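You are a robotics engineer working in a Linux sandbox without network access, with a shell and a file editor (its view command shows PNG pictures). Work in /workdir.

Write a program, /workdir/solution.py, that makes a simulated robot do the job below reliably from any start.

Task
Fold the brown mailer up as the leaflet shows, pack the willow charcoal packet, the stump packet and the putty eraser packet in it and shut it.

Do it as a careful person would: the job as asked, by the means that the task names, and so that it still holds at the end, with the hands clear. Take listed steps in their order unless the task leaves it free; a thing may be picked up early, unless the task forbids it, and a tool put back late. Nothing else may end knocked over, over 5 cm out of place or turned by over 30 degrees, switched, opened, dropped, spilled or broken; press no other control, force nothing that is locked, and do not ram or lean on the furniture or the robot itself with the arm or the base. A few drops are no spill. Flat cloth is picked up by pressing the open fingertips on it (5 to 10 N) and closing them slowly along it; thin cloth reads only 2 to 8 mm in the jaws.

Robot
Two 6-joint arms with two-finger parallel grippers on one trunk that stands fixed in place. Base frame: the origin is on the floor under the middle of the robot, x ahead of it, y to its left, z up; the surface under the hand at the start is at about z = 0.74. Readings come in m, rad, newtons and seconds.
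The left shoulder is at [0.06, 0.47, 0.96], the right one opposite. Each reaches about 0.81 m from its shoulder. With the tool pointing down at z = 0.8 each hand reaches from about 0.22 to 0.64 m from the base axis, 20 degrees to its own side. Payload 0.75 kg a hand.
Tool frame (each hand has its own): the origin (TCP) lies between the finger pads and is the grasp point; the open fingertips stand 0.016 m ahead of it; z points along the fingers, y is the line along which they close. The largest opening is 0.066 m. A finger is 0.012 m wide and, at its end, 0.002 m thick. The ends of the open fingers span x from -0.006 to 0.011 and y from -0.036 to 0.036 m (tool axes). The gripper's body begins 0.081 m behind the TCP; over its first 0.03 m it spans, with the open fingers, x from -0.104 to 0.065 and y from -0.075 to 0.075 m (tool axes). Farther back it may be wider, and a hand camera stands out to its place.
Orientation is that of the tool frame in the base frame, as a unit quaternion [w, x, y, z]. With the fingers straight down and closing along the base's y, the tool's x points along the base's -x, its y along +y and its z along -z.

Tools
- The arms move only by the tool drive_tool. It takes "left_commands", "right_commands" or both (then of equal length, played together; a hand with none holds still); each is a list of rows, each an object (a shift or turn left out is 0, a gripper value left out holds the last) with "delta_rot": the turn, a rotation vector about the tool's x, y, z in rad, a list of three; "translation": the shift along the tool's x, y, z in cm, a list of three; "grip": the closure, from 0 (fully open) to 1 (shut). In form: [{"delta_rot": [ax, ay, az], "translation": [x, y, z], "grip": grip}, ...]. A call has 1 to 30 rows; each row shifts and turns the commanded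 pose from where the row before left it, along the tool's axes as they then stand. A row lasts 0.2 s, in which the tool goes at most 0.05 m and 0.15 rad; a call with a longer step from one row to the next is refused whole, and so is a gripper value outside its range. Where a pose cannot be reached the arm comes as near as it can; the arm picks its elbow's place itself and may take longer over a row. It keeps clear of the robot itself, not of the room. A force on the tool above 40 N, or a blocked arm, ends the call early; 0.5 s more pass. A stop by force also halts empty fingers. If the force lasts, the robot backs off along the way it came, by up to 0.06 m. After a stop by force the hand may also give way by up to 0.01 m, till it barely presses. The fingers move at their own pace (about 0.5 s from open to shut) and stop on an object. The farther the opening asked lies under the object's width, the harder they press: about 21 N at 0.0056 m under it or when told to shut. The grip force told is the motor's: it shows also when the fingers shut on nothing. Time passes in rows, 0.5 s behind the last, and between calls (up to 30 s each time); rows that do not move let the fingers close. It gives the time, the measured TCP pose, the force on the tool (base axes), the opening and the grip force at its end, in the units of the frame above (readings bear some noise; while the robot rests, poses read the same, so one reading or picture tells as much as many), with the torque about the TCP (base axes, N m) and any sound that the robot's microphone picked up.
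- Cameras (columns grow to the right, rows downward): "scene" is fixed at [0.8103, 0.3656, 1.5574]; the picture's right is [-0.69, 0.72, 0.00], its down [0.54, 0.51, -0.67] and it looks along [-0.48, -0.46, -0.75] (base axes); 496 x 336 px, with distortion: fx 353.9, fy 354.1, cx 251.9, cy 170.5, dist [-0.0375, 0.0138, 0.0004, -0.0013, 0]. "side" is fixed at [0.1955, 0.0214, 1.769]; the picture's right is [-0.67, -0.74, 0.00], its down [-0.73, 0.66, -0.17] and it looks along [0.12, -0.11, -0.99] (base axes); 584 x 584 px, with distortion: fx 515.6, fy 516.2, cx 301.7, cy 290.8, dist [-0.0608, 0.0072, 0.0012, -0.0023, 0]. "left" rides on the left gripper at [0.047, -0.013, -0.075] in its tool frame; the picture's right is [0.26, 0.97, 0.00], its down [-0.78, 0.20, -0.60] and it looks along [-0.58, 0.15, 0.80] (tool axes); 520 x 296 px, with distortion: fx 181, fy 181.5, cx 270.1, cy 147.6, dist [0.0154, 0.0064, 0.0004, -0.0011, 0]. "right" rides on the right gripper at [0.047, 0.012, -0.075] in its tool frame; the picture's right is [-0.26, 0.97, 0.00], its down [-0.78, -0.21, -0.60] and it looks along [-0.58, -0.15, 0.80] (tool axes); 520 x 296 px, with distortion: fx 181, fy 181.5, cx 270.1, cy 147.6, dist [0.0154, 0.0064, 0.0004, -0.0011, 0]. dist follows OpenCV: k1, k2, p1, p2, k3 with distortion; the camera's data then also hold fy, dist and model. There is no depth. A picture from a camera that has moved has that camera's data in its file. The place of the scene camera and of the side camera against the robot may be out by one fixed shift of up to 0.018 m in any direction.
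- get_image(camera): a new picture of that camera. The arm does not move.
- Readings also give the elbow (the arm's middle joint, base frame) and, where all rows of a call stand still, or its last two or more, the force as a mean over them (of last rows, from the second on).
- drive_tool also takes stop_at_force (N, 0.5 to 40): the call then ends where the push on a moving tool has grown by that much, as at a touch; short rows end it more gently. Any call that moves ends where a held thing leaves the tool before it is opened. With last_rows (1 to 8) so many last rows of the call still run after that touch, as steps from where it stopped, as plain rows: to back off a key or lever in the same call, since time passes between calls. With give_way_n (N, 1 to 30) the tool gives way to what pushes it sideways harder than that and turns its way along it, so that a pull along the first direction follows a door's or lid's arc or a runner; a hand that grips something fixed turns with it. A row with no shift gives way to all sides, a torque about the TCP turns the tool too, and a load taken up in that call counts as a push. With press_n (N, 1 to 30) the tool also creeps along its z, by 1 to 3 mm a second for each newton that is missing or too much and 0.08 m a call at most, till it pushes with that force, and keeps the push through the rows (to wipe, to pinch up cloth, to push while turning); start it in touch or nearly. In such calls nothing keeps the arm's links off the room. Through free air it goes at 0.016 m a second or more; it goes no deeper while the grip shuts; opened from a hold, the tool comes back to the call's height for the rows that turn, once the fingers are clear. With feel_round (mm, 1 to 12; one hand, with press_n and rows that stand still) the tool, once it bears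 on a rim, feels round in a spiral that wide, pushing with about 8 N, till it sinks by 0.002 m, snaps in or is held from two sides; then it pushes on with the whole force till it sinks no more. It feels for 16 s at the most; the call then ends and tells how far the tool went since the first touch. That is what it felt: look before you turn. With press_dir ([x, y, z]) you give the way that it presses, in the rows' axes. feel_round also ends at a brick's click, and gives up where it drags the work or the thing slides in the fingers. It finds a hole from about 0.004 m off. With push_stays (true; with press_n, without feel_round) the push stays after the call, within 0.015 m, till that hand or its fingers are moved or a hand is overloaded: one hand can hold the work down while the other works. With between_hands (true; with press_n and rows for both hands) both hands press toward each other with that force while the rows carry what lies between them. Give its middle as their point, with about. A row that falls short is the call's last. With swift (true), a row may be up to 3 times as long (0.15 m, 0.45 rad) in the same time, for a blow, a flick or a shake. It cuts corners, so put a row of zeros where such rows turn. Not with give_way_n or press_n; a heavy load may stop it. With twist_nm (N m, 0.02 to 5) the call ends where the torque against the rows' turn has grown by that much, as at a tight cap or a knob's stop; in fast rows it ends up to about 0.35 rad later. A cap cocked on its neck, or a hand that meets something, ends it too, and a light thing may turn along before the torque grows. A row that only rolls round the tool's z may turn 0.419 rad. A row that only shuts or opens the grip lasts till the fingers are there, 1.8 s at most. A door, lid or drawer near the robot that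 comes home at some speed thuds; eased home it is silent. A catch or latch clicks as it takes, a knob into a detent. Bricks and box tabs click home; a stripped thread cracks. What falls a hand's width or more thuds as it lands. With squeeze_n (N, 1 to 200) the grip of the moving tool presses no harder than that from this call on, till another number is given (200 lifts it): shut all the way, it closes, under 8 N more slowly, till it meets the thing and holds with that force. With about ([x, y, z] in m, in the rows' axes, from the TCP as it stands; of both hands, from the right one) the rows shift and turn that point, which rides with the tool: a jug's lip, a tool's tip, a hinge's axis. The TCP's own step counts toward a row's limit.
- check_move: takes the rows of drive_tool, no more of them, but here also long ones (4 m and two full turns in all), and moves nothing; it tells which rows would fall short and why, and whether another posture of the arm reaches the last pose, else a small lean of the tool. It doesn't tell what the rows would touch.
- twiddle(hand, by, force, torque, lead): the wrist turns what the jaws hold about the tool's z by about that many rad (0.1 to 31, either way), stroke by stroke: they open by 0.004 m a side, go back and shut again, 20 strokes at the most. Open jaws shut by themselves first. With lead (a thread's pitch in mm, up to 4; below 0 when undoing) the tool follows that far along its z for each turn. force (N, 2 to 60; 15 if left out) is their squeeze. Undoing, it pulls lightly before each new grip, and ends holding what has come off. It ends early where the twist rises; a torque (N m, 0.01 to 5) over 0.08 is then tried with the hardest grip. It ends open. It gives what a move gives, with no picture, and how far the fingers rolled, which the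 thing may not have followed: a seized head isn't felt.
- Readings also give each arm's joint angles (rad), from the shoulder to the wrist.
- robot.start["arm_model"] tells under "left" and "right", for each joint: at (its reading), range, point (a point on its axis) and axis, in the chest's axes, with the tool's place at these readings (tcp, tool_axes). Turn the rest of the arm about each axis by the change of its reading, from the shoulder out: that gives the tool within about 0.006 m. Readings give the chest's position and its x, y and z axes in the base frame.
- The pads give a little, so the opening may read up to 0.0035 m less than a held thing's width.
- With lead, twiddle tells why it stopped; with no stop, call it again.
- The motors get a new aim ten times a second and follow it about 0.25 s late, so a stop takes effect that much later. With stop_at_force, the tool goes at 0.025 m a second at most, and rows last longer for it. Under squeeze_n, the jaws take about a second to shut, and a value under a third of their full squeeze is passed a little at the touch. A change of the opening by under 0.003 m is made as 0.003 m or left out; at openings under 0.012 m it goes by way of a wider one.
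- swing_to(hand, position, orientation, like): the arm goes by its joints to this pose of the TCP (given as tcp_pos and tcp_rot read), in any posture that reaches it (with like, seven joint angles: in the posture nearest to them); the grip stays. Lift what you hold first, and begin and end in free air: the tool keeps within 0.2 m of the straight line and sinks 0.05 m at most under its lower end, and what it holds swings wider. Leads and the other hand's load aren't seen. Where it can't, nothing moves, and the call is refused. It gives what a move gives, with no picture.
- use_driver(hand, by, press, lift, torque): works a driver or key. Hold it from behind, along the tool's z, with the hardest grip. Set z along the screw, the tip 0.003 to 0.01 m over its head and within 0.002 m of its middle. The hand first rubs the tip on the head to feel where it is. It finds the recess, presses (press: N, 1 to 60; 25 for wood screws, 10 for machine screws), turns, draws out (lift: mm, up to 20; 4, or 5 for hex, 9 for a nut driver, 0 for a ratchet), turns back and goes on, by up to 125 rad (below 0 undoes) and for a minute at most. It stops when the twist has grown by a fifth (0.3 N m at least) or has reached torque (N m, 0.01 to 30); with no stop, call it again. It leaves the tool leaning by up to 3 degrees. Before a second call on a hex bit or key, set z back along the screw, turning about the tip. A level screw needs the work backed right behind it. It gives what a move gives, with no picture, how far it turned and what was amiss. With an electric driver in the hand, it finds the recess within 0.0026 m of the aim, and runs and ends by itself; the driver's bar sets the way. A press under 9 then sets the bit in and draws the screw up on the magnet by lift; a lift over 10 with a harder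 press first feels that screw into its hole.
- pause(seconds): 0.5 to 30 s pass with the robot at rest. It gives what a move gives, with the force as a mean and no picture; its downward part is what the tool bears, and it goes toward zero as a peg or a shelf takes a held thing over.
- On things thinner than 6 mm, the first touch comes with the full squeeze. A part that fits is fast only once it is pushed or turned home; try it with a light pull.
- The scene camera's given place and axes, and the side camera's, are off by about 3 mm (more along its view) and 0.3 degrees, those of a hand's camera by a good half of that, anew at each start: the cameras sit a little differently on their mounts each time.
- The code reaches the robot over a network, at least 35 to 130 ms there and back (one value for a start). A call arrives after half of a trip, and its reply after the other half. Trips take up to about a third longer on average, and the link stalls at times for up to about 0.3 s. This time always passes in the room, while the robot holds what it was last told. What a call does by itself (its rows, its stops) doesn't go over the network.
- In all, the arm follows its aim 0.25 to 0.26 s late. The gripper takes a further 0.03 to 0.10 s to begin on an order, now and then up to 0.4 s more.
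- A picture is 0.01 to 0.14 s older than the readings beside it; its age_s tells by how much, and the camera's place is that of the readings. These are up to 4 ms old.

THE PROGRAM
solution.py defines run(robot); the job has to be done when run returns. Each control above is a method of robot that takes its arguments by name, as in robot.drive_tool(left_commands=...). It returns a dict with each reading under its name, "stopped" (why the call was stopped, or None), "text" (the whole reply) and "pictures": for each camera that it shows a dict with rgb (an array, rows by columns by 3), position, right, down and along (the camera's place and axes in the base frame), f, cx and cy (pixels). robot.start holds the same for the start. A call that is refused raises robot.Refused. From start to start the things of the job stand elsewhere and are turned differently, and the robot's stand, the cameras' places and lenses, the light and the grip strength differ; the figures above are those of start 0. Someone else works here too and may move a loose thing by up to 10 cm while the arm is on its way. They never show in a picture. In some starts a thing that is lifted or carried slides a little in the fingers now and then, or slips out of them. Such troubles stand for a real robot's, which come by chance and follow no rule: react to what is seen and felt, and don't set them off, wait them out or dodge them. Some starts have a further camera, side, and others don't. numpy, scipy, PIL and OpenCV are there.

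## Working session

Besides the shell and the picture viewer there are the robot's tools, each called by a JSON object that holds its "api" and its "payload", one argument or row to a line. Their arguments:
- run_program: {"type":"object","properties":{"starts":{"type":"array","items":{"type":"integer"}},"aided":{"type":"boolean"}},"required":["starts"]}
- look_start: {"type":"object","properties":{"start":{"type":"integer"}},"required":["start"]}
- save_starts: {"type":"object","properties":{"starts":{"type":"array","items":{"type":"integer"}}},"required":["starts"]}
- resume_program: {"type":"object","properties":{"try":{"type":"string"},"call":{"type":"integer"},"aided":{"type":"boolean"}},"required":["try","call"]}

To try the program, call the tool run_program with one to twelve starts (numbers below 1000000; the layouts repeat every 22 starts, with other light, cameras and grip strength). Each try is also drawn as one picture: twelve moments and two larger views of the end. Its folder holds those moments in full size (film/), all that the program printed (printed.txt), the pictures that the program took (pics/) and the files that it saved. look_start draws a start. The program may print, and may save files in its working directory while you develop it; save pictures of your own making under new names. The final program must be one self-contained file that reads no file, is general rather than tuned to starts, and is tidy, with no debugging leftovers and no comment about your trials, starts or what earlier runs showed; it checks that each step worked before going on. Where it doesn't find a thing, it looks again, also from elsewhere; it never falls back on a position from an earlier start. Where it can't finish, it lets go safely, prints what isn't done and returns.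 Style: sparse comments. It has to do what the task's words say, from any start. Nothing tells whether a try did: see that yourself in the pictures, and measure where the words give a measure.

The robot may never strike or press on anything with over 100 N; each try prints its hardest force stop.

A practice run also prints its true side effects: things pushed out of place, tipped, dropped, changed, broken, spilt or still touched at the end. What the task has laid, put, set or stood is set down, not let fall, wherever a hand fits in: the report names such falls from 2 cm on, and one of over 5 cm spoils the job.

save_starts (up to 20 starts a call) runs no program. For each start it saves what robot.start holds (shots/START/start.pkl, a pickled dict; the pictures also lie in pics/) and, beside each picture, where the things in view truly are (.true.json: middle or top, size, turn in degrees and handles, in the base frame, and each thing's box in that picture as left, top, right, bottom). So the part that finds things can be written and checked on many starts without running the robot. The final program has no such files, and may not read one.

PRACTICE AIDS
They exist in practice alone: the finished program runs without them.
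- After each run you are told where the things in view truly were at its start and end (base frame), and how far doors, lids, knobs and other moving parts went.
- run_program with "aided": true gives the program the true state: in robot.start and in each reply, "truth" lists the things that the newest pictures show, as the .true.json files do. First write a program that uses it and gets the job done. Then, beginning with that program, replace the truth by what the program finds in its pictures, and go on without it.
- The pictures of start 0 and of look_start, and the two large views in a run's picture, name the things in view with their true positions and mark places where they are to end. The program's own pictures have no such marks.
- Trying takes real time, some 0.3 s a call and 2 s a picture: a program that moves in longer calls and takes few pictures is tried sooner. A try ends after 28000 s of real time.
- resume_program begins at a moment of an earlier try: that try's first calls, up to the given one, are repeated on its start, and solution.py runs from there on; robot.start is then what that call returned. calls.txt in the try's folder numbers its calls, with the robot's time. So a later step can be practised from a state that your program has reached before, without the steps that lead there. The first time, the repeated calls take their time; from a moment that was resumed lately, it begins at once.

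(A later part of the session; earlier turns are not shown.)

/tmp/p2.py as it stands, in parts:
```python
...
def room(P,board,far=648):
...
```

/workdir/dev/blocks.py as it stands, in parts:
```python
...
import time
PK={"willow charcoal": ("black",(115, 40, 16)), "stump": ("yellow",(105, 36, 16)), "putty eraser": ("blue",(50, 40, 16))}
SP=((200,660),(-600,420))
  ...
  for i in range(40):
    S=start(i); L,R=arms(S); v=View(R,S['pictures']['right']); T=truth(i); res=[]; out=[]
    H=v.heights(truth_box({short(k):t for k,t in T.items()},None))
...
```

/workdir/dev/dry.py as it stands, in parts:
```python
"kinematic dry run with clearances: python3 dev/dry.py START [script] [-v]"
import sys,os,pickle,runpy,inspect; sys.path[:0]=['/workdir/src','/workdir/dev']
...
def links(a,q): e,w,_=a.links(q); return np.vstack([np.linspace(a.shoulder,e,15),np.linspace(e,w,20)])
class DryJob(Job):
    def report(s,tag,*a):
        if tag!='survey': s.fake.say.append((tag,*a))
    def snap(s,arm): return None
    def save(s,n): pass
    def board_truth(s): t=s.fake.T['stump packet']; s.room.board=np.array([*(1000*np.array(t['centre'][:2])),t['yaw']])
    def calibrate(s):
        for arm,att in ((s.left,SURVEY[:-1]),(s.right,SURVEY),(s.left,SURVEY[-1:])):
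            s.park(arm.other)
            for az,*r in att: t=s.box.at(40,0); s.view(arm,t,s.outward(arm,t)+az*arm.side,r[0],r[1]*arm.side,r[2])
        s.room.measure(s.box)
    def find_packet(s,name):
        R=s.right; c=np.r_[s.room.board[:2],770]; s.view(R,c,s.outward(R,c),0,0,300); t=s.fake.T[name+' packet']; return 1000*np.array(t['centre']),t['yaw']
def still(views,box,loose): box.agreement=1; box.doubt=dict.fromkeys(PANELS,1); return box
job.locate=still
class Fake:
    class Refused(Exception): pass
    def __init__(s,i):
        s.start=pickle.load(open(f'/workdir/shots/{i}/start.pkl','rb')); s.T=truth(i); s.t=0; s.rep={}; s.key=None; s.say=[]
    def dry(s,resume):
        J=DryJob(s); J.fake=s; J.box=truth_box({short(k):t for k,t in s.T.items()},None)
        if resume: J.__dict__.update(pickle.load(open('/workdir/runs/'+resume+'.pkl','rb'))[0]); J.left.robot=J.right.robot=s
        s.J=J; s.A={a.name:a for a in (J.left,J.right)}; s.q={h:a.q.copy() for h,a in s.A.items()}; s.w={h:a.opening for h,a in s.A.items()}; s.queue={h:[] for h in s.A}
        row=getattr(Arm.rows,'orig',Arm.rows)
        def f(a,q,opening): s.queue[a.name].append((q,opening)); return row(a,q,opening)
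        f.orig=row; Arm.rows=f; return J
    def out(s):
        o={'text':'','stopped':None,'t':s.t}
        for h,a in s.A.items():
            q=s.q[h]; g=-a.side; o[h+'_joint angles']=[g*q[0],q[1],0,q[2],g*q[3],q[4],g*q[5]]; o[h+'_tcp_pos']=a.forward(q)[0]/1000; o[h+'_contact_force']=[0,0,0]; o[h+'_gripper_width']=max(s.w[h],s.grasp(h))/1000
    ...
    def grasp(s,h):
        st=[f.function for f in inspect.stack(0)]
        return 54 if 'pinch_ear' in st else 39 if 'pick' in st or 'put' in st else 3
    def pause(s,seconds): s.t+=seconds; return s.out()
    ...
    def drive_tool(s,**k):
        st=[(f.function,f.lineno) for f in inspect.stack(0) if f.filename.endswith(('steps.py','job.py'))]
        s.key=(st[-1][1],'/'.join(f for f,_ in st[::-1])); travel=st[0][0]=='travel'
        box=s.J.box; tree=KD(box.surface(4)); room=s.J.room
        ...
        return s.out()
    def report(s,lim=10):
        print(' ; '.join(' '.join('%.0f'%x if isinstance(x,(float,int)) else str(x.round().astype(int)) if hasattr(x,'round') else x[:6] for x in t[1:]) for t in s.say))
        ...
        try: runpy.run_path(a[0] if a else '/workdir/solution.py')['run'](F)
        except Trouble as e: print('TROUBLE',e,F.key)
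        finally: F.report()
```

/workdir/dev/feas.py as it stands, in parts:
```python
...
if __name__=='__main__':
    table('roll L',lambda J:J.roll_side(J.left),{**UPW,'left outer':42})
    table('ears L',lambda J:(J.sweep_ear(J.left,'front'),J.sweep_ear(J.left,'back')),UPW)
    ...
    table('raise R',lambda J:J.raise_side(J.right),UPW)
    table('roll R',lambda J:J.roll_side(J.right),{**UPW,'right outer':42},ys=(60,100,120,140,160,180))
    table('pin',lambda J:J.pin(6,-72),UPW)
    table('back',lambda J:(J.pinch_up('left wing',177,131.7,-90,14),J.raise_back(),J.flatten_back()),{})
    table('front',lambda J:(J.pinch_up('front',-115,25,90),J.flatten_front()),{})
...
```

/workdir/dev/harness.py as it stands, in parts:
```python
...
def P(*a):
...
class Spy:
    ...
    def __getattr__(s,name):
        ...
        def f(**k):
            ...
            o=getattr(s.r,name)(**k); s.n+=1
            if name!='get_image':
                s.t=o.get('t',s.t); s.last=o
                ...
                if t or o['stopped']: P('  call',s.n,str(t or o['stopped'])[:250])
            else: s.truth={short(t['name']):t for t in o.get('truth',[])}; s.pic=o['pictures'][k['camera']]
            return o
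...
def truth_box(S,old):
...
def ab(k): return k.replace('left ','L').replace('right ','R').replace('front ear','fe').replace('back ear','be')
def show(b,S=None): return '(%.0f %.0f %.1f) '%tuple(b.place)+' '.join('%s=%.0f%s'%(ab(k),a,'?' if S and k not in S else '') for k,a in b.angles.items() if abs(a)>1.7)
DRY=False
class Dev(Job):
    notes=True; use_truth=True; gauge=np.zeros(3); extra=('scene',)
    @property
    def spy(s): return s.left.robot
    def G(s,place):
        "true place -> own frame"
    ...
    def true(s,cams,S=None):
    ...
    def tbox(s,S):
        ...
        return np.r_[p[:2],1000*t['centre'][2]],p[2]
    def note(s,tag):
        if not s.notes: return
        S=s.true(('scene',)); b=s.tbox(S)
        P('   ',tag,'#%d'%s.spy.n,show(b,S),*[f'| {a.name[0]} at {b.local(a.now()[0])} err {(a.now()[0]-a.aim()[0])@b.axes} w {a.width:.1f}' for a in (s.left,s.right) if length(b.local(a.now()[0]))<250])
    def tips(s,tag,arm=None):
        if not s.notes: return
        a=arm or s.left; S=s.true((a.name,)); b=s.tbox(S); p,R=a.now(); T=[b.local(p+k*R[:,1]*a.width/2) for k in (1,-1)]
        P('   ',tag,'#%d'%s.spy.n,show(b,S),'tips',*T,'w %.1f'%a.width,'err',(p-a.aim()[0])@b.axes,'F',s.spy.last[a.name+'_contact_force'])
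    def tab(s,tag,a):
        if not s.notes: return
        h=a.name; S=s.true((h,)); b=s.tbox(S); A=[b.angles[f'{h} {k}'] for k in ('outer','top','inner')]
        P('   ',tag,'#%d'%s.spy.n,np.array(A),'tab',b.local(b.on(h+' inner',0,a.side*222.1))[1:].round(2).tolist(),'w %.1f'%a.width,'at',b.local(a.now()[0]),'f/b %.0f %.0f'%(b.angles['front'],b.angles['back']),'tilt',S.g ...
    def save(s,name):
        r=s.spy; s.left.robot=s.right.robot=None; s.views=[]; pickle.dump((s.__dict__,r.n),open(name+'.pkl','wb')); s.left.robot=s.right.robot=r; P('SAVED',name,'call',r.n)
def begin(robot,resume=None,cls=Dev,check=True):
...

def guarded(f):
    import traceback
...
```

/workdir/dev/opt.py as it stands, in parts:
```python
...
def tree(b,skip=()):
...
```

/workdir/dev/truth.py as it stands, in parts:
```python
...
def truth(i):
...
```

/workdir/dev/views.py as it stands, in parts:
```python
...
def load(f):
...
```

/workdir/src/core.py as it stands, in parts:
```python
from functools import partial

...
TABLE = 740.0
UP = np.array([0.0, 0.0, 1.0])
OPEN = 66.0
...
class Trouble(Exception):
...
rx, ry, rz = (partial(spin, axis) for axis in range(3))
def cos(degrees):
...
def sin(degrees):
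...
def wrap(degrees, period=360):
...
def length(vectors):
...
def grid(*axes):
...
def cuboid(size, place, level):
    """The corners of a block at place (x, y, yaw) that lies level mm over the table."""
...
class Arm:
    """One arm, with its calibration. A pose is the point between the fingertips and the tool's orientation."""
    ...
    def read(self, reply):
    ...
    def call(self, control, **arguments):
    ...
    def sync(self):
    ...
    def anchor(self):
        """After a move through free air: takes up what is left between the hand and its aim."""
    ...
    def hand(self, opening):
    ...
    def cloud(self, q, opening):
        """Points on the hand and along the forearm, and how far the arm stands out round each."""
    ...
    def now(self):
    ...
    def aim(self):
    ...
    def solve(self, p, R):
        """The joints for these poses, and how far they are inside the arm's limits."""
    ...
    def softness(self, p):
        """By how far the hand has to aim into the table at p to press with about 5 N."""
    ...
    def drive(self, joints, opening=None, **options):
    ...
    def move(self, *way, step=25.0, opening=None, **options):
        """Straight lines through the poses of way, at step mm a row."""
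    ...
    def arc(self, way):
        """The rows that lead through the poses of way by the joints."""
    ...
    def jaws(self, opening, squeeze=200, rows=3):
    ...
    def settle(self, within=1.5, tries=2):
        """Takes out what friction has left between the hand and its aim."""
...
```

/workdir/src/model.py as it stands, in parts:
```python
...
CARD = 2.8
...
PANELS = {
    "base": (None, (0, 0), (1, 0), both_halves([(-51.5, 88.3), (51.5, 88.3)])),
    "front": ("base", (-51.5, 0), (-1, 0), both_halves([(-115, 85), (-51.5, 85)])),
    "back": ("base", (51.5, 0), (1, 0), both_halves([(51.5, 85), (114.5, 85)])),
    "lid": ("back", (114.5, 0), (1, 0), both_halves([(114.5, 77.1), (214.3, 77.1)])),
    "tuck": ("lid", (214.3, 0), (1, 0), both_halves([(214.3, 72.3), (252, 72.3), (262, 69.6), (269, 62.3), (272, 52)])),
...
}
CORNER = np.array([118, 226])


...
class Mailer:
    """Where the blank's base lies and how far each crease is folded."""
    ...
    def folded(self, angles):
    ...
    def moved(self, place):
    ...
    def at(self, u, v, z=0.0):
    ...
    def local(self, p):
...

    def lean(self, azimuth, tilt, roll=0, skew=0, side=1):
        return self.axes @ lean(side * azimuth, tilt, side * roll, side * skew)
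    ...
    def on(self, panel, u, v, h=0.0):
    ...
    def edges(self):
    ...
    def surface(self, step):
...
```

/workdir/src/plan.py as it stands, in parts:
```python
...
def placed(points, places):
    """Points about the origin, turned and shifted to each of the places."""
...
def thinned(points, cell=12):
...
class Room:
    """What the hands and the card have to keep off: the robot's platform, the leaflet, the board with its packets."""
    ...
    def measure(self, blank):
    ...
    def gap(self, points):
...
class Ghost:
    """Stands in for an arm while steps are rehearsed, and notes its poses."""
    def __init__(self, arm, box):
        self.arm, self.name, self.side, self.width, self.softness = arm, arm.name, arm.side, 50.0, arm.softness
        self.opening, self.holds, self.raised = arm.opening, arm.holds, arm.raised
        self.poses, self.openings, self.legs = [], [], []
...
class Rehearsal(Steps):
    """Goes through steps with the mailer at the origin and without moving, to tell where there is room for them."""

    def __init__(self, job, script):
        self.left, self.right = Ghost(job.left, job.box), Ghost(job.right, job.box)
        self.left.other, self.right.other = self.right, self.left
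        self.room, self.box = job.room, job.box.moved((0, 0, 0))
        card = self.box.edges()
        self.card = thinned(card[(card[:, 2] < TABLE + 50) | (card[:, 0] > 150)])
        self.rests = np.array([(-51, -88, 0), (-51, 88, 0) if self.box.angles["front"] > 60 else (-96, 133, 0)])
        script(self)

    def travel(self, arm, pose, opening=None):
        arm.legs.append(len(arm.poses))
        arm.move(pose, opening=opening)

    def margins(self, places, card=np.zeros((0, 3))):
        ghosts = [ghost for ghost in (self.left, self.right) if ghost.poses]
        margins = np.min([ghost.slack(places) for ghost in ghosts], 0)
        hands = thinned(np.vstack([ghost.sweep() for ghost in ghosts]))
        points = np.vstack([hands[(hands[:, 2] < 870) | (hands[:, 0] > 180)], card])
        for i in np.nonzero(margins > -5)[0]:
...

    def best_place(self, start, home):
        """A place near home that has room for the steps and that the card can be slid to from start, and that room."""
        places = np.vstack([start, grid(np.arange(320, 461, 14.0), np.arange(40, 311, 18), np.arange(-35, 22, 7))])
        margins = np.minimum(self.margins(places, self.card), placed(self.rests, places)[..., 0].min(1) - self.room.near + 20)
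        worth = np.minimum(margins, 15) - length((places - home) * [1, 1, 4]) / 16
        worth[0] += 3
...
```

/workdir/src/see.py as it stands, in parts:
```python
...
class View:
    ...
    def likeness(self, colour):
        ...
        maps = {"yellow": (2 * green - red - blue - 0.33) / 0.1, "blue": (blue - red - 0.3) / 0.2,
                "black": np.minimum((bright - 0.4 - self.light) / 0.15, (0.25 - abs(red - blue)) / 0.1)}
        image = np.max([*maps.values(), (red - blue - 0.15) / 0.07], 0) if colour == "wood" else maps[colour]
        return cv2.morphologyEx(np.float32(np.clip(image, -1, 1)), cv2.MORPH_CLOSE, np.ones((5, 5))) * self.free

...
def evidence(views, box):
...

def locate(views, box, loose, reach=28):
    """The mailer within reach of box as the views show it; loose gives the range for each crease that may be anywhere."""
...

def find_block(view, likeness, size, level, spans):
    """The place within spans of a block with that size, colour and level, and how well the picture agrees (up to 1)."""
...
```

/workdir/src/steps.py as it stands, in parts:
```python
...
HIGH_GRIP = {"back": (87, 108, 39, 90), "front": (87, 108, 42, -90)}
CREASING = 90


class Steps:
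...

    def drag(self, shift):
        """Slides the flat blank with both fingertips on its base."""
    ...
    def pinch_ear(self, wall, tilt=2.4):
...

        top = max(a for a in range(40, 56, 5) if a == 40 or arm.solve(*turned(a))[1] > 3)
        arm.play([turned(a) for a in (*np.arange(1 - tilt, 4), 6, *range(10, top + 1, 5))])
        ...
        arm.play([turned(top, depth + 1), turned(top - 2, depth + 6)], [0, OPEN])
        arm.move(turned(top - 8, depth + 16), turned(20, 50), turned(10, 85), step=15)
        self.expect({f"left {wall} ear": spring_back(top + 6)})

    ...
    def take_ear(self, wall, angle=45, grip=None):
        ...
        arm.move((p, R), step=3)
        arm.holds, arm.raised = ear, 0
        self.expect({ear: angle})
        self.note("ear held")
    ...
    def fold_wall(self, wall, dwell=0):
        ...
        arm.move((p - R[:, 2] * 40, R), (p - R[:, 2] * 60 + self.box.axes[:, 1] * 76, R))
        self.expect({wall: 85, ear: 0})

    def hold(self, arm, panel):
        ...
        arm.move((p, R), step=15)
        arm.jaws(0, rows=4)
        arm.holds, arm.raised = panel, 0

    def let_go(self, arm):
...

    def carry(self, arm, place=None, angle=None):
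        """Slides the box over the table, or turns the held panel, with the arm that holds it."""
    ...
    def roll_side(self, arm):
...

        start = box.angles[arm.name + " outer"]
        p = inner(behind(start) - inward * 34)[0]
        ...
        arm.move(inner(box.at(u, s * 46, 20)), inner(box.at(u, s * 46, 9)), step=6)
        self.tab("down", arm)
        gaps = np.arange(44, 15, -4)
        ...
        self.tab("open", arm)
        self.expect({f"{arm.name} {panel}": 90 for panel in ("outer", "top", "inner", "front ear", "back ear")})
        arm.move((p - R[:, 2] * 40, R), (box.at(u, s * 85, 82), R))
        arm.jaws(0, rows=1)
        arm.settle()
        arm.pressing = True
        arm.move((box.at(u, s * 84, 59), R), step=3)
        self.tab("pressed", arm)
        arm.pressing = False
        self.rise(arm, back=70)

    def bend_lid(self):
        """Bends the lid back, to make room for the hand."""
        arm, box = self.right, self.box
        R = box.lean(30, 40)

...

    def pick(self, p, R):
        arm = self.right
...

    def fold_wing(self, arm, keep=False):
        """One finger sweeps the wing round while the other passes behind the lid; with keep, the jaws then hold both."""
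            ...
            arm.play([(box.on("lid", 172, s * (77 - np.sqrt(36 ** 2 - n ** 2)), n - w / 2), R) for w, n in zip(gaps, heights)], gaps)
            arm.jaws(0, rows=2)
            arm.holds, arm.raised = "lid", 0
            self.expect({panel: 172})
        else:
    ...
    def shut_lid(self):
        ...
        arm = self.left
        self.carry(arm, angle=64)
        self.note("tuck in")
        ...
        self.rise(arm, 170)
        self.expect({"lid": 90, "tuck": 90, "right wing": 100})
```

```bash
cd /workdir && cat > dev/edit.py <<'E'
def sub(path,a,b):
    s=open(path).read(); assert s.count(a)==1,(path,s.count(a),a); open(path,'w').write(s.replace(a,b))
def between(path,a,z,b):
    s=open(path).read(); i=s.index(a); j=s.index(z,i+1) if z else len(s); open(path,'w').write(s[:i]+b+s[j:])
E
python3 - <<'E'
import sys; sys.path.insert(0,'dev')
from edit import *
s='src/see.py'
sub(s,"(bright - 0.4 - self.light) / 0.15","(bright - 0.5 - self.light) / 0.15")
sub(s,"cv2.MORPH_CLOSE, np.ones((5, 5)))","cv2.MORPH_CLOSE, np.ones((7, 7)))")
between(s,"def locate(","def find_block",'''def locate(views, box, loose, reach):
    """The mailer within reach of box as the views show it; the loose creases may be at any angle."""
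    spread = {name: 6 if name in loose else 3 for name, angle in box.angles.items() if name in loose or abs(angle) > 3}
    found = []
    for start in (box, find_box(views, box, reach, 6 * np.ceil(reach / 20))):
        model = fit(views, start, spread)[0]
        for name in loose:
            options = [model.folded({name: angle}) for angle in range(*SWING[name.split()[-1]], 6)]
            model = max([model] + options, key=lambda m: evidence(views, m) - 0.3 * abs(m.angles[name] - box.angles[name]))
        angles = {name: model.angles[name] for name in loose}
        found.append(fit(views, box.moved(model.place).folded(angles), spread, reaches=(8, 5, 3, 2.5))[0])
    return max(found, key=partial(evidence, views))


''')
sub('src/model.py',"CORNER = np.array([118, 226])\n",'''SWING = {"front": (0, 100), "back": (0, 100), "ear": (-18, 110), "outer": (0, 100), "inner": (0, 140), "lid": (-60, 100), "wing": (0, 120)}
CORNER = np.array([118, 226])
''')
sub('src/model.py','''    def lean(self, azimuth''','''    def middle(self, panel):
        return self.on(panel, *np.mean(PANELS[panel][3], axis=0))

    def lean(self, azimuth''')
t='src/steps.py'
sub(t,"CREASING = 90\n","CREASING = 30\n")
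sub(t,"    def drag(self, shift):",'''    def clasp(self, arm, panel):
        if not 0.7 < arm.width < 10:
            raise Trouble(f"the {arm.name} hand did not get hold of the {panel}")
        arm.holds, arm.raised = panel, 0

    def drag(self, shift):''')
sub(t,"top = max(a for a in range(40, 56, 5) if a == 40 or","top = max(a for a in range(25, 56, 5) if a == 25 or")
sub(t,"turned(20, 50), turned(10, 85), step=15)","turned(15, 50), turned(10, 85), step=15)")
sub(t,'''        arm.holds, arm.raised = ear, 0
        self.expect({ear: angle})''','''        self.clasp(arm, ear)
        self.expect({ear: angle})''')
sub(t,'''        arm.jaws(0, rows=4)
        arm.holds, arm.raised = panel, 0
''','''        arm.jaws(0, rows=4)
        self.clasp(arm, panel)
''')
sub(t,"def carry(self, arm, place=None, angle=None):","def carry(self, arm, angle=None, place=None):")
sub(t,'''        self.expect({wall: 85, ear: 0})''','''        self.expect({wall: 86 if dwell else 73, ear: 3})''')
between(t,"        start = box.angles[arm.name + \" outer\"]","        self.tab(\"down\"",'''        start, rolled = box.angles[arm.name + " outer"], box.angles[arm.name + " top"] + box.angles[arm.name + " inner"]
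        if rolled < 130:
            p = inner(behind(start) - inward * 34)[0]
            self.travel(arm, (p + UP * 70, R), 48)
            arm.move((p, R))
            arm.anchor()
            arm.move(*[inner(behind(a)) for a in np.linspace(start, 84, 8)], step=10)
            arm.move(*[inner(box.at(u, s * (85 + 39 * cos(a)), 65 + 37 * sin(a))) for a in range(100, 181, 10)], step=6)
        else:
            self.travel(arm, inner(box.at(u, s * 46, 130)), 48)
            arm.move(inner(box.at(u, s * 46, 80)))
            arm.anchor()
        arm.move(inner(box.at(u, s * 46, 20)), inner(box.at(u, s * 46, 9)), step=6)
        self.tab("down", arm)
        arm.settle(3.5, 1)
''')
between(t,"        self.expect({f\"{arm.name} {panel}\": 90 for panel","    def bend_lid",'''        self.expect({f"{arm.name} {panel}": 90 for panel in ("outer", "top", "inner", "front ear", "back ear")})
        self.expect({"front": 89, "back": 89})
        arm.move((p - R[:, 2] * 40, R), (box.at(u, s * 85, 88), R))
        p, R = box.at(u, s * 72, 63), box.lean(-90, 45, roll, skew, side=s)
        arm.move((p + UP * 28, R), (p + UP * 16, R), opening=0)
        arm.anchor()
        arm.pressing = True
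        arm.move((p - UP * 2 * arm.softness(p), R), step=3)
        self.tab("pressed", arm)
        arm.pressing = False
        arm.move((p + UP * 20, R))
        self.rise(arm, back=40)

''')
between(t,"    def pick(self","    def fold_wing",'''    def pick(self, p, R, width):
        arm = self.right
        arm.move((p + UP * 28, R))
        arm.anchor()
        arm.move((p, R), step=6)
        arm.settle(3, 1)
        arm.jaws(0, squeeze=8, rows=1)
        if abs(arm.width - width) > 5:
            raise Trouble("the packet is not in the jaws as it should be")

    def set_down(self, p, R):
        arm = self.right
        over = np.r_[p[:2], TABLE + 100]
        arm.move((over, R), (over - UP * 15, R))
        arm.anchor()
        arm.move((p + UP * 10, R), (p, R), step=6)
        arm.settle(2)
        self.tips("down", arm)
        arm.jaws(arm.width + 8, rows=2)
        arm.load = arm.load[:0]
        arm.move((over + UP * 20, R), step=12)

    def put(self, level, tilt, roll):
        arm, box = self.right, self.box
        R = box.lean(90, tilt, roll)
        self.travel(arm, (box.at(-15, -170, 115), R))
        self.set_down(box.at(-3, 5, level + 7), R)
        arm.move((box.at(-15, -150, 135), R))

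''')
sub(t,'''            arm.jaws(0, rows=2)
            arm.holds, arm.raised = "lid", 0
''','''            arm.jaws(0, rows=2)
            self.clasp(arm, "lid")
''')
sub(t,"self.carry(arm, angle=64)","self.carry(arm, 64)")
p='src/plan.py'
sub(p,"arm, arm.name, arm.side, 50.0, arm.softness","arm, arm.name, arm.side, 50.0, arm.softness")
sub(p,"self.opening, self.holds, self.raised = arm.opening, arm.holds, arm.raised","self.opening, self.holds, self.raised, self.load = arm.opening, arm.holds, arm.raised, arm.load")
between(p,"    def __init__(self, job, script):","    def margins",'''    def __init__(self, job, script):
        self.left, self.right = Ghost(job.left, job.box), Ghost(job.right, job.box)
        self.left.other, self.right.other = self.right, self.left
        self.room, self.box = job.room, job.box.moved((0, 0, 0))
        self.edges = thinned(self.box.edges())
        self.card = self.edges[(self.edges[:, 2] < TABLE + 50) | (self.edges[:, 0] > 150)]
        self.rests = np.array([(-51, -88, 0), (-51, 88, 0) if self.box.angles["front"] > 60 else (-96, 133, 0)])
        for step, *arguments in script:
            step(self, *[getattr(self, a.name) if isinstance(a, Arm) else a for a in arguments])

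    def travel(self, arm, pose, opening=None):
        arm.legs.append(len(arm.poses))
        arm.move(pose, opening=opening)

    def clasp(self, arm, panel):
        arm.holds, arm.raised = panel, 0

''')
sub(p,'''    def best_place(self, start, home):
        """A place near home that has room for the steps and that the card can be slid to from start, and that room."""
''','''    def best_place(self, start, home, avoid=None):
        """A place near home that has room for the steps, keeps the card off the points to avoid and can be reached from start."""
''')
sub(p,'''        worth = np.minimum(margins, 15)''','''        if avoid is not None:
            gaps = cKDTree(avoid).query(placed(self.edges, places), distance_upper_bound=45)[0]
            margins = np.minimum(margins, gaps.min(1) - 20)
        worth = np.minimum(margins, 15)''')
E
cat > src/job.py <<'E'
from see import *
from plan import *

# Azimuth from the way out from the shoulder, tilt, roll and distance of the pictures for calibration.
SURVEY = ((0, 0, 0, 360), (-35, 25, 70, 290), (0, 40, 150, 280), (50, 30, 0, 270), (35, 25, -70, 290), (0, 15, -140, 260), (-50, 35, 0, 270))
# Where the mailer is best worked on, if there is room.
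FLAT, SIDES, PACKING = (372, 225, -7), {"left": (385, 148, 0), "right": (375, 115, 0)}, (370, 90, -5)
# Places to look at when something is searched for.
SEARCH = ((430, -240), (420, -60), (420, -420), (300, -200), (540, -200), (400, 120), (400, 300))
BOARD = (140, 260, 18)
PACKETS = {"willow charcoal": ("black", (115, 40, 16)), "stump": ("yellow", (105, 36, 16)), "putty eraser": ("blue", (50, 40, 16))}


class Seeing(Steps):
    """Gets the hands about, and keeps the model of the scene true to the pictures."""

    def __init__(self, robot):
        self.left, self.right = Arm(robot, "left"), Arm(robot, "right")
        self.left.other, self.right.other = self.right, self.left
        self.room, self.box, self.seen, self.packed = Room(), Mailer(375, 150, 0), None, {}

    def report(self, *_): pass

    def clearance(self, arm):
        """A function that tells how near the arm comes to anything at each of some joint positions."""
        others, girth = arm.other.cloud(arm.other.q_aim, arm.other.opening)
        things, forearm = cKDTree(np.vstack([self.box.surface(10), others[girth == 0]])), cKDTree(others[girth > 0])

        def gaps(joints, opening):
            points, girth = arm.cloud(joints, opening)
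            near = [tree.query(points, distance_upper_bound=120)[0] for tree in (things, forearm)]
            return (np.min([near[0], near[1] - 40, self.room.gap(points), points[..., 2] - TABLE], 0) - girth).min(-1)

        return gaps

    def travel(self, arm, pose, opening=None):
        """Through free air to pose, by the shortest of a few ways that keeps clear of everything."""
        gaps, (p0, R0), (p1, R1), routes = self.clearance(arm), arm.aim(), pose, []
        upright = [(np.array([330, 300 * arm.side, 1000]), lean(-40 * arm.side, 15))]
        for via in ([], upright):
            for up, out, back in ((0, 0, 0), (50, 0, 0), (0, 0, 50), (30, 60, 0), (110, 0, 0), (90, 120, 0)):
                shift = [0, out * arm.side, up]
                ends = [[(p + shift - R[:, 2] * back, R)] for p, R in ((p0, R0), (p1, R1))]
                ends = [end if up + back and arm.solve(*end[0])[1] > 0 else [] for end in ends]
                joints = arm.arc(ends[0] + via + ends[1] + [pose])
                cost = (np.maximum(28 - gaps(joints, max(arm.opening, opening or 0)), 0) ** 2).sum()
                routes.append((cost + 4 * len(joints), joints))
                if cost < 4:
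                    break
            if cost < 4:
                break
        arm.drive(min(routes, key=lambda route: route[0])[1], opening)

    def park(self, arm):
        self.travel(arm, (np.array([260.0, 560.0 * arm.side, 980.0]), lean(20 * arm.side, 10)), OPEN)

    def snap(self, arm):
        self.seen = View(arm, arm.call("get_image", camera=arm.name)["pictures"][arm.name])
        return self.seen

    def view(self, arm, target, azimuth=None, tilt=0, roll=0, distance=300):
        """A picture of target from about that direction and distance."""
        gaps, changes = self.clearance(arm), grid(np.arange(-60, 61, 15), [-10, 0, 10, 20, 30], [0, 40, 80])
        azimuth = self.outward(arm, target) if azimuth is None else azimuth
        for turned, tilted, farther in changes[np.argsort(length(changes * [1, 1.5, 0.5]), kind="stable")]:
            R = lean(azimuth + turned, tilt + tilted, roll)
            p = target - R @ ([43, -12 * arm.side, -91] + (distance + farther) * np.array([-0.27, 0.08 * arm.side, 0.96]))
            q, slack = arm.solve(p, R)
            if slack > 3 and gaps(q, OPEN) > 30:
                self.travel(arm, (p, R), OPEN)
                break
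        return self.snap(arm)

    def outward(self, arm, target):
        return np.degrees(np.arctan2(*(target - arm.shoulder)[1::-1]))

    def calibrate(self):
        """Finds the flat blank, and by pictures of it from all round where the hands truly are."""
        outlines = []
        for arm, attitudes in ((self.left, SURVEY[:-1]), (self.right, SURVEY), (self.left, SURVEY[-1:])):
            self.park(arm.other)
            for azimuth, tilt, roll, distance in attitudes:
                target = self.box.at(40, 0)
                view = self.view(arm, target, self.outward(arm, target) + azimuth * arm.side, tilt, roll * arm.side, distance)
                box = find_box([view], self.box, *((56, 12) if outlines else (182, 54)))
                box, outline = fit([view], box, {}, place=(0.01, 0.01, 0.01), nudge=(30, 6), reaches=(16, 12, 8, 5, 3, 2.5))
                self.report("survey", box.agreement)
                if box.agreement > 0.5:
                    outlines += outline
                    self.box, error = calibrate((self.left, self.right), outlines, self.box if len(outlines) > 1 else box)
        if len(outlines) < 11 or box.agreement <= 0.5 or error > 0.8:
            raise Trouble("the pictures of the flat mailer do not agree")
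        self.room.measure(self.box)

    def look(self, arm, *loose):
        """Finds the mailer anew, from more sides if need be; the loose creases may be at any angle."""
        views, best = [], None
        for azimuth, tilt, distance, reach in ((-60, 25, 300, 28), (-105, 15, 340, 126), (-15, 10, 380, 210)):
            centre = self.box.at(15, 20 * arm.side, 35)
            target = (centre + np.mean([self.box.middle(name) for name in loose] or [centre], axis=0)) / 2
            views.append(self.view(arm, target, self.box.yaw + azimuth * arm.side, tilt, 0, distance))
            box = locate(views[-2:], self.box, loose, reach)
            self.report("located", box.agreement, *box.doubt.values()) if len(views) > 1 else 0
            if box.agreement > 0.4 and (best is None or box.agreement > best.agreement - 0.1):
                best, self.box = box, self.box.moved(box.place)
                if box.agreement > 0.55 and all(box.doubt[name] < 2.5 for name in loose):
                    break
        if best is None:
            raise Trouble("the mailer does not look as it should")
        self.box = best

    def spot_board(self, view):
        wood = view.likeness("wood") * (view.heights(self.box) < 0)
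        place, quality = find_block(view, wood, BOARD, 0, ((self.room.near, self.room.far), (-600, 200)))
        self.report("board", place, quality)
        if quality > 0.5:
            self.room.board = place
        return place, quality

    def find_board(self):
        for x, y in SEARCH:
            place, quality = self.spot_board(self.view(self.right, np.array([x, y, TABLE]), distance=400))
            if 0.2 < quality < 0.8:
                quality = self.spot_board(self.view(self.right, np.r_[place[:2], TABLE], distance=380))[1]
            if quality > 0.5:
                return
        raise Trouble("the board with the packets is not to be seen")

    def levels(self, place):
        """The heights at which a packet may lie at that place."""
        p = np.r_[place[:2], TABLE]
        if (abs(self.box.local(p)[:2]) < (50, 82)).all():
            return [CARD + 16 * layer for layer in range(len(self.packed) + 1)]
        beyond = (abs((p[:2] - self.room.board[:2]) @ rz(np.radians(self.room.board[2]))[:2, :2]) - np.divide(BOARD[:2], 2)).max()
        return [BOARD[2]] * int(beyond < 12) + [0] * int(beyond > -12)

    def spot(self, view, name, near=None):
        """The packet's place and level in this view, or None."""
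        (colour, size), heights = PACKETS[name], view.heights(self.box)
        spans = ((self.room.near, self.room.far + 30), (-620, 420)) if near is None else near[:2, None] + [-50, 50]
        likeness, found = view.likeness(colour), []
        for level in {*self.levels(self.box.place), 0, BOARD[2]} if near is None else self.levels(near):
            place, quality = find_block(view, likeness * (heights < level + size[2]), size, level, spans)
            if level in self.levels(place) and quality > 0.45:
                found.append((quality, place, level))
        self.report("spot", name, *[x for one in found for x in one])
        return max(found, key=lambda one: one[0])[1:] if found else None

    def find_packet(self, name):
        for x, y in (self.room.board[:2], self.box.place[:2], *SEARCH):
            view = self.view(self.right, np.array([x, y, TABLE + 20]), distance=340)
            self.spot_board(view)
            found = self.spot(view, name)
            if found:
                return found
        raise Trouble(f"the {name} packet is not to be seen")


class Job(Seeing):
    def room_for(self, *script):
        return Rehearsal(self, script).margins(self.box.place[None])[0]

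    def shift(self, home, *script, avoid=None):
        """Slides the held box to where there is room for the steps of script; tells whether it moved."""
        place, margin = Rehearsal(self, script).best_place(self.box.place, home, avoid)
        self.report("station", place, margin)
        moving = length(place - self.box.place) > 0
        if moving:
            self.carry(self.left if self.left.holds else self.right, place=place)
        return moving

    def station(self, home, *script, avoid=None):
        holder = self.left if self.left.holds else self.right
        if self.shift(home, *script, avoid=avoid):
            self.lift(holder, -2)
            self.look(holder.other)

    def grip(self, arm, panel, home):
        """Has arm hold the panel; where it has no room for that, the other hand first slides the box."""
        if arm.holds:
            return
        if self.room_for((Steps.hold, arm, panel)) < min(5, self.room_for((Steps.hold, arm.other, "front"))):
            self.hold(arm.other, "front")
            self.shift(home, (Steps.hold, arm, panel))
            self.let_go(arm.other)
            self.look(arm.other)
        self.hold(arm, panel)

    def free_hands(self):
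        """Lets go and backs out, from wherever a step broke off."""
        for arm in sorted((self.left, self.right), key=lambda arm: arm.holds is not None):
            arm.pressing, arm.holds = False, None
            arm.sync()
            with suppress(Trouble):
                if len(arm.load) and arm.width > 20:
                    self.rise(arm, 115)
                    self.travel(arm, (self.source[0] + UP * 90, self.source[1]))
                    self.set_down(*self.source)
            arm.load = arm.load[:0]
            for height in (0, 170):
                with suppress(Trouble):
                    if arm.now()[0][2] < TABLE + 230:
                        arm.jaws(min(max(arm.opening, arm.width + 12, 30), OPEN))
                        self.rise(arm, height, 35)
                arm.sync()

    def achieve(self, what, action, inspect=None, done=None):
        """Repeats action till inspect has shown it to be done; without these two, till it ends without trouble."""
        self.doing, informed = what, True
        for _ in range(7):
            try:
                if informed:
                    if done and done():
                        return
                    informed = False
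                    action()
                    if not done:
                        return
                if inspect:
                    inspect()
                informed = True
            except Trouble as trouble:
                print(f"{what}: {trouble}")
                self.free_hands()
        if not (done and informed and done()):
            raise Trouble("it did not work in several tries")

    def crease(self, panel, least, arm, action, *loose):
        self.achieve(f"folding the {panel} panel", action, lambda: self.look(arm, panel, *loose), lambda: self.box.angles[panel] > least)

    def room_at_ear(self, wall):
        return self.room_for((Steps.pinch_ear, wall), (Steps.take_ear, wall), (Steps.drop_ear,))

    def start_ear(self, wall):
        ear = f"left {wall} ear"
        for tilt in (2.4, 2.0, 2.8, 2.4):
            if self.box.angles[ear] > (13 if tilt == 2 else 11) and self.trusted != ear:
                break
            self.pinch_ear(wall, tilt)
            self.look(self.left, ear)
            self.trusted = None
        self.trusted = ear
        self.take_ear(wall)
        self.trusted = None

    def make_room(self):
        """Brings the flat blank nearer to where the left hand can get at its back ear."""
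        if self.room_at_ear("front") > 4:
            self.start_ear("front")
            self.shift(FLAT, (Steps.drop_ear,), (Steps.pinch_ear, "back"), (Steps.take_ear, "back"))
            self.drop_ear()
        else:
            self.drag(np.r_[(FLAT - self.box.place)[:2] / 2, 0])

    def start_wall(self, wall):
        self.start_ear(wall)
        then = [(Steps.pinch_ear, "front"), (Steps.take_ear, "front")] if wall == "back" else []
        self.shift(FLAT, (Steps.raise_wall, wall), (Steps.fold_wall, wall), *then)
        self.raise_wall(wall)

    def first_ear(self):
        L, R, home = self.left, self.right, SIDES["left"]
        self.grip(R, "front", home)
        self.station(home, (Steps.carry, R, 79), (Steps.sweep_ear, L, "front"), (Steps.carry, R, 89), (Steps.let_go, R), (Steps.hold, R, "back"))
        self.carry(R, 79)
        self.look(L)
        self.sweep_ear(L, "front")
        self.carry(R, 89)
        self.let_go(R)

    def at_side(self, arm, step, *arguments):
        """Does a step at the arm's side of the box, while the other hand holds it."""
        holder, home = arm.other, SIDES[arm.name]
        self.grip(holder, "back" if holder is self.right else "front", home)
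        self.station(home, (step, arm, *arguments))
        step(self, arm, *arguments)

    def start_side(self, arm):
        self.at_side(arm, Steps.raise_side)
        if arm is self.left:
            self.carry(arm.other, 89)
        self.lift(arm.other, -2)

    def latch(self, arm):
        outer, top, inner = (f"{arm.name} {panel}" for panel in ("outer", "top", "inner"))
        clicks, tries = arm.clicks, []

        def action():
            tries.append(arm)
            self.at_side(arm, Steps.roll_side)
            if arm is self.left:
                self.let_go(arm.other)

        def inspect():
            self.look(arm, *(() if arm.clicks > clicks else (outer, inner)))

        def done():
            angles = self.box.angles
            return arm.clicks > clicks or len(tries) > 1 and angles[outer] > 82 and angles[top] + angles[inner] > 165

        self.achieve(f"rolling in the {arm.name} wall", action, inspect, done)

    def open_lid(self):
        self.grip(self.left, "front", PACKING)
        self.station(PACKING, (Steps.bend_lid,))
        self.bend_lid()

    def lies_well(self, name, place, level):
        return (abs(self.box.local(cuboid(PACKETS[name][1], place, level))) < (46, 69, 58)).all()

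    def transfer(self, name):
        """Takes a packet from wherever it lies, by its long sides, and sets it on the others in the box."""
        arm, size, layer = self.right, PACKETS[name][1], len(self.packed)
        self.grip(self.left, "front", PACKING)
        place, level = self.find_packet(name)
        if self.lies_well(name, place, level):
            return
        p = np.r_[place[:2], TABLE + level + 7]

        def merit(end, tilt, roll):
            R = lean(place[2] + end, tilt, roll)
            slack = min(arm.solve(p, R)[1], arm.solve(p + UP * 90, R)[1], arm.solve(self.box.at(0, 0, 30), self.box.lean(90, tilt, roll))[1] + 15)
            return min(slack, 15) - abs(wrap(place[2] + end - self.box.yaw - 90)) / 60 - tilt / 6 + roll / 60

        end, tilt, roll = max(grid((0, 180), (22, 28, 34)[:layer + 1], (180, 0)), key=lambda option: merit(*option))
        R, inside, goal = lean(place[2] + end, tilt, roll), self.levels(place)[0] == CARD, CARD + 16 * layer
        self.report("grasp", end, tilt, roll, merit(end, tilt, roll))
        if not inside:
            way = np.vstack([arm.hand(OPEN) @ R.T + p + UP * height for height in range(0, 101, 20)])
            self.station(PACKING, (Steps.put, goal, tilt, roll), avoid=way)
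        self.travel(arm, (p + UP * 75, R), size[1] + (10 if inside else 22))
        found = self.spot(self.snap(arm), name, place)
        if not found or length(found[0][:2] - place[:2]) > 25 or abs(wrap(found[0][2] - place[2], 180)) > 20:
            raise Trouble(f"the {name} packet is not where it was")
        p, R = np.r_[found[0][:2], TABLE + found[1] + 7], rz(np.radians(wrap(found[0][2] - place[2], 180))) @ R
        self.pick(p, R, size[1])
        arm.load, self.source = (cuboid(size, *found) - p) @ R, (p, R)
        arm.move((p + UP * 20, R), (np.r_[p[:2], TABLE + 100], R), step=15)
        self.put(goal, tilt, roll)

    def pack(self, name):
        def inspect():
            self.look(self.right)
            found = self.spot(self.seen, name, self.box.place)
            if not found:
                found = self.spot(self.view(self.right, self.box.at(0, 0, 20), self.box.yaw + 20), name, self.box.place)
            if found and self.lies_well(name, *found):
                self.packed[name] = found

        self.achieve(f"packing the {name} packet", lambda: self.transfer(name), inspect, lambda: name in self.packed)

    def ready_lid(self):
        L, R = self.left, self.right
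        self.grip(L, "front", PACKING)
        self.station(SIDES["right"], (Steps.let_go, L), (Steps.hold, L, "lid"), (Steps.carry, L, 0), (Steps.fold_wing, R, True),
                     (Steps.let_go, L), (Steps.fold_wing, L), (Steps.carry, R, 28), (Steps.fold_tuck,), (Steps.let_go, R), (Steps.shut_lid,))
        self.let_go(L)
        self.look(R, "lid")

    def right_wing(self):
        L, R = self.left, self.right
        self.hold(L, "lid")
        self.carry(L, 0)
        self.look(R)
        self.fold_wing(R, True)
        self.let_go(L)

    def left_wing(self):
        L, R = self.left, self.right
        if not R.holds:
            self.fold_wing(R, True)
        self.carry(R, 0)
        self.look(L)
        self.fold_wing(L)
        self.carry(R, 28)

    def close(self):
        self.fold_tuck()
        if self.right.holds:
            self.let_go(self.right)
        self.shut_lid()

    def walls(self):
        L = self.left
        self.achieve("making room", self.make_room, lambda: self.look(L, "left front ear"),
                     lambda: self.room_at_ear("back") > np.clip(self.room_at_ear("front"), 4, 8))
        for wall, upright, dwell in (("back", 62, 0), ("front", 81, 25)):
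            self.crease(wall, 11, L, partial(self.start_wall, wall), f"left {wall} ear")
            self.crease(wall, upright, L, partial(self.fold_wall, wall, dwell), f"left {wall} ear")

    def left_side(self):
        L = self.left
        self.crease("left front ear", 80, L, self.first_ear)
        self.crease("left back ear", 62, L, partial(self.at_side, L, Steps.sweep_ear, "back", 0))
        self.crease("left outer", 25, L, partial(self.start_side, L))
        self.latch(L)

    def right_side(self):
        R = self.right
        self.achieve("finding the board", self.find_board)
        for wall in ("back", "front"):
            self.crease(f"right {wall} ear", 78, R, partial(self.at_side, R, Steps.sweep_ear, wall))
        self.crease("right outer", 25, R, partial(self.start_side, R))
        self.latch(R)

    def packets(self):
        self.achieve("bending the lid back", self.open_lid, lambda: self.look(self.right, "lid"), lambda: self.box.angles["lid"] < -25)
        for name in PACKETS:
            self.pack(name)

    def lid(self):
        L, R = self.left, self.right
        self.achieve("making room for the lid", self.ready_lid, lambda: self.look(R, "lid"))
        self.achieve("folding the right wing", self.right_wing, lambda: R.holds or self.look(R, "lid", "right wing"),
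                     lambda: self.box.angles["right wing"] > 78)
        self.crease("left wing", 76, L, self.left_wing, "lid")
        self.crease("lid", 84, L, self.close)

    def begin(self):
        self.trusted = None
        self.achieve("finding the mailer", self.calibrate)
        self.achieve("finding the board", self.find_board)


def run(robot):
    job = Job(robot)
    try:
        for part in (job.begin, job.walls, job.left_side, job.right_side, job.packets, job.lid):
            part()
        print("The mailer is folded, packed and shut.")
    except Exception as error:
        print(f"Not done: {job.doing}, and all that comes after it ({error}).")
        job.free_hands()
    for arm in (job.left, job.right):
        with suppress(Trouble):
            job.park(arm)
E
sed -i 's/^from functools import partial/from contextlib import suppress\nfrom functools import partial/' src/core.py
python3 - <<'E'
import pickle
S=pickle.load(open('/workdir/shots/0/start.pkl','rb')); print(S.keys())
E
grep -n "get_image" -r runs/080_start18/calls.txt | head -2; cat runs/080_start18/pics/681_right.json | head -c 700
```

```text
dict_keys(['stopped', 'text', 't', 'left_tcp_pos', 'left_tcp_rot', 'left_contact_force', 'left_ft_torque', 'left_gripper_width', 'left_grip_force', 'left_joint angles', 'left_elbow', 'right_tcp_pos', 'right_tcp_rot', 'right_contact_force', 'right_ft_torque', 'right_gripper_width', 'right_grip_force', 'right_joint angles', 'right_elbow', 'chest position', 'chest axes', 'pictures', 'arm_model'])
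5:5 7.2 s get_image
8:8 11.7 s get_image
{"position": [0.3258, -0.1494, 1.0521], "right": [-0.5984, 0.795, -0.1], "down": [0.5993, 0.5269, 0.6026], "along": [0.5318, 0.3006, -0.7917], "f": 181.0, "cx": 270.1, "cy": 147.6, "fy": 181.5, "dist": [0.0154, 0.0064, 0.0004, -0.0011, 0], "model": "radial", "age_s": 0.017}
```

```bash
cd /workdir && python3 - <<'E'
import sys; sys.path.insert(0,'dev')
from edit import *
j='src/job.py'
between(j,"    def start_ear(self","    def make_room",'''    def start_ear(self, wall):
        ear = f"left {wall} ear"
        for tilt in (2.4, 2.0, 2.8, 2.4):
            if self.box.angles[ear] > (20 if self.setbacks else 12.5):
                break
            self.pinch_ear(wall, tilt)
            self.look(self.left, ear)
        self.take_ear(wall)

''')
sub(j,"self.doing, informed = what, True","self.doing, self.setbacks, informed = what, 0, True")
sub(j,'''                print(f"{what}: {trouble}")
''','''                print(f"{what}: {trouble}")
                self.setbacks += 1
''')
sub(j,"        self.trusted = None\n        self.achieve","        self.achieve")
sub(j,"class Job(Seeing):\n",'''class Job(Seeing):
    doing, setbacks, source = "starting", 0, None

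''')
h='dev/harness.py'
sub(h,"notes=True; use_truth=True; gauge","notes=True; gauge")
sub(h,"            else: s.truth=","            else:\n                if 'heard' in o.get('text',''): P('  pic call',s.n,o['text'][-80:])\n                s.truth=")
sub(h,"    def snap(s,arm):","    @property\n    def aided(s): return 'truth' in s.spy.start\n    def snap(s,arm):")
between(h,"    def calibrate(s):","    def note(s,tag):",'''    def report(s,tag,*a):
        if tag=='survey': s.survey=getattr(s,'survey','')+' %.2f'%a[0]; return
        P(tag,*['%.2f'%x if isinstance(x,float) else x for x in a])
    def calibrate(s):
        s.survey=''
        try: super().calibrate()
        finally: P('CAL',s.survey,'box',s.box.place,*[f'{a.name} {np.degrees(a.offsets)} {a.shift}' for a in (s.left,s.right)])
        S=s.true(('scene',),s.spy.truth) if s.aided else {}
        if 'brown mailer' in S:
            t=truth_box(S,None); a=s.box.yaw-t.yaw; s.gauge=np.r_[s.box.place[:2]-(rz(np.radians(a))@[t.x,t.y,0])[:2],a]; P('true',t.place)
    def free_hands(s):
        import traceback; e=sys.exc_info()[1]
        P('TROUBLE #%d'%s.spy.n,s.doing,'|',repr(e),[f'{t.name}:{t.lineno}' for t in traceback.extract_tb(e.__traceback__)][1:]); super().free_hands()
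    def look(s,arm,*loose):
        before=s.box; t0=time.process_time(); n0=s.spy.n
        try: super().look(arm,*loose)
        finally:
            est=s.box; v=s.views[-1]; o=''; b=est; S={}
            if s.aided:
                S=s.true(s.extra,v.truth); b=s.tbox(S); m=S.get('brown mailer',{})
                o='| z %.0f tilt %s err %s '%(1000*m.get('centre',[0,0,0.7414])[2]-741.4,m.get('tilt'),est.place-b.place)+' '.join('%s%+.0f'%(ab(k),est.angles[k]-b.angles[k]) for k in b.angles if k in S and abs(est.angles[k]-b.angles[k])>3)
            pickle.dump(dict(views=[w.n for w in s.views if w.n>n0],before=before,loose=loose,truth=b,seen=list(S),est=est),open('l%04d.pkl'%v.n,'wb'))
            P('look',arm.name[0],'#%d t%.0f'%(v.n,s.spy.t),'(%.0f %.0f %.1f)'%tuple(est.place),*['%s=%.0f'%(ab(k),est.angles[k]) for k in loose],'ag %.2f'%getattr(est,'agreement',0),o)
    def spot(s,view,name,near=None):
        f=super().spot(view,name,near); t=view.truth.get(name+' packet')
        if f and t: e=f[0]-s.G([*(1000*np.array(t['centre'][:2])),t['yaw']]); P('     err',np.r_[e[:2],wrap(e[2],180),f[1]+748-1000*t['centre'][2]],'local',s.box.local(np.r_[f[0][:2],TABLE]))
        return f
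''')
between(h,"    def report(s,tag,*a):","    @property\n    def aided","")
sub(h,"        if not s.notes: return\n        S=s.true(('scene',)); b=s.tbox(S)\n        P('   ',tag,'#%d'%s.spy.n,show(b,S),","        if not s.notes: return\n        S=s.true(('scene',)) if s.aided else {}; b=s.tbox(S)\n        P('   ',tag,'#%d'%s.spy.n,brief(b,S),")
sub(h,"P('   ',tag,'#%d'%s.spy.n,show(b,S),'tips'","P('   ',tag,'#%d'%s.spy.n,brief(b,S),'tips'")
sub(h,"a=arm or s.left; S=s.true((a.name,)); b","a=arm or s.left; S=s.true((a.name,)) if s.aided else {}; b")
sub(h,"h=a.name; S=s.true((h,)); b","h=a.name; S=s.true((h,)) if s.aided else {}; b")
sub(h,"DRY=False\n",'''_last={}
def brief(b,S):
    "only the creases that changed since they were last shown"
    o=[k for k in b.angles if k in S and abs(b.angles[k]-_last.get(k,0))>2.5]; _last.update({k:b.angles[k] for k in o})
    return '(%.0f %.0f %.1f) '%tuple(b.place)+' '.join('%s=%.0f'%(ab(k),b.angles[k]) for k in o) if S else ''
''')
sub(h,"s.views=[]; pickle","s.views=[]; s.seen=None; pickle")
sub(h,"def guarded(f):",'''def parts(J,names='begin walls left_side right_side packets lid'):
    try:
        for n in names.split(): getattr(J,n)(); J.save(n)
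        P('FINISHED t%.0f'%J.spy.t)
    except Exception as e:
        if type(J).__name__=='DryJob': raise
        J.free_hands()
    for a in (J.left,J.right):
        with suppress(Trouble): J.park(a)
def guarded(f):''')
d='dev/dry.py'
between(d,"class DryJob(Job):","class Fake:",'''class DryJob(Job):
    @property
    def spy(s): return s.fake
    def report(s,tag,*a):
        if tag!='survey': s.fake.say.append((tag,*a))
    def snap(s,arm): return None
    def save(s,n): pass
    def free_hands(s): raise RuntimeError('TROUBLE '+s.doing+' '+str(sys.exc_info()[1]))
    def spot_board(s,view): t=s.fake.T['stump packet']; s.room.board=np.array([*(1000*np.array(t['centre'][:2])),t['yaw']]); return s.room.board,1
    def calibrate(s):
        for arm,att in ((s.left,SURVEY[:-1]),(s.right,SURVEY),(s.left,SURVEY[-1:])):
            s.park(arm.other)
            for az,*r in att: t=s.box.at(40,0); s.view(arm,t,s.outward(arm,t)+az*arm.side,r[0],r[1]*arm.side,r[2])
        s.room.measure(s.box)
    def spot(s,view,name,near=None):
        s.fake.held=PACKETS[name][1][1]
        if near is s.box.place: return np.r_[s.box.at(-3,5)[:2],s.box.yaw+90],CARD+16*len(s.packed)
        t=s.fake.T[name+' packet']; return np.r_[1000*np.array(t['centre'][:2]),t['yaw']],18
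def still(views,box,loose,reach): box.agreement=1; box.doubt=dict.fromkeys(PANELS,1); return box
job.locate=still
''')
sub(d,"o={'text':'','stopped'","o={'text':'click' if any(f.function=='roll_side' for f in inspect.stack(0)) else '','stopped'")
sub(d,"39 if 'pick' in st or 'put' in st else 3","s.held if 'transfer' in st and 'station' not in st and 'grip' not in st else 3")
sub(d,"        s.key=(st[-1][1],'/'.join(f for f,_ in st[::-1]));","        s.key=(s.J.doing.replace('folding the ','').replace(' panel',''),'/'.join(f for f,_ in st[2::-1]));")
sub(d,"except Trouble as e: print('TROUBLE',e,F.key)","except RuntimeError as e: print(e,F.key)")
sub(d,"def report(s,lim=10):","def report(s,lim=6):")
E
cat > solution.py <<'E'
import sys; sys.path.insert(0,'/workdir/dev')
from harness import *
@guarded
def run(robot):
    parts(begin(robot))
E
time python3 dev/dry.py 18,6
```

```text
start 18
rolling in the left wall: the right arm cannot reach [450. 165. 785.]
TROUBLE rolling in the left wall the right arm cannot reach [450. 165. 785.] ('left outer', 'look/view/travel')
[362 220 -21] 16 ; [362 220 -21] 21 ; [376 220 -21] 11 ; [320 220  -7] 18 ; [320 220  -7] 16 ; [460 256 -35] 1
    left back ear at_side/grip/hold | room 5 [418.   6. 776.]
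    time 393
start 6
rolling in the left wall: the right arm cannot reach [462. 162. 785.]
TROUBLE rolling in the left wall the right arm cannot reach [462. 162. 785.] ('left outer', 'look/view/travel')
[348 256 -21] 15 ; [348 256 -21] 21 ; [390 148   0] 17 ; [390 148   0] 8 ; [390 148   0] 12 ; [390 148   0] 12 ; [460 256 -35] 1
    time 405
real	0m13.700s
user	0m13.189s
sys	0m0.314s
```

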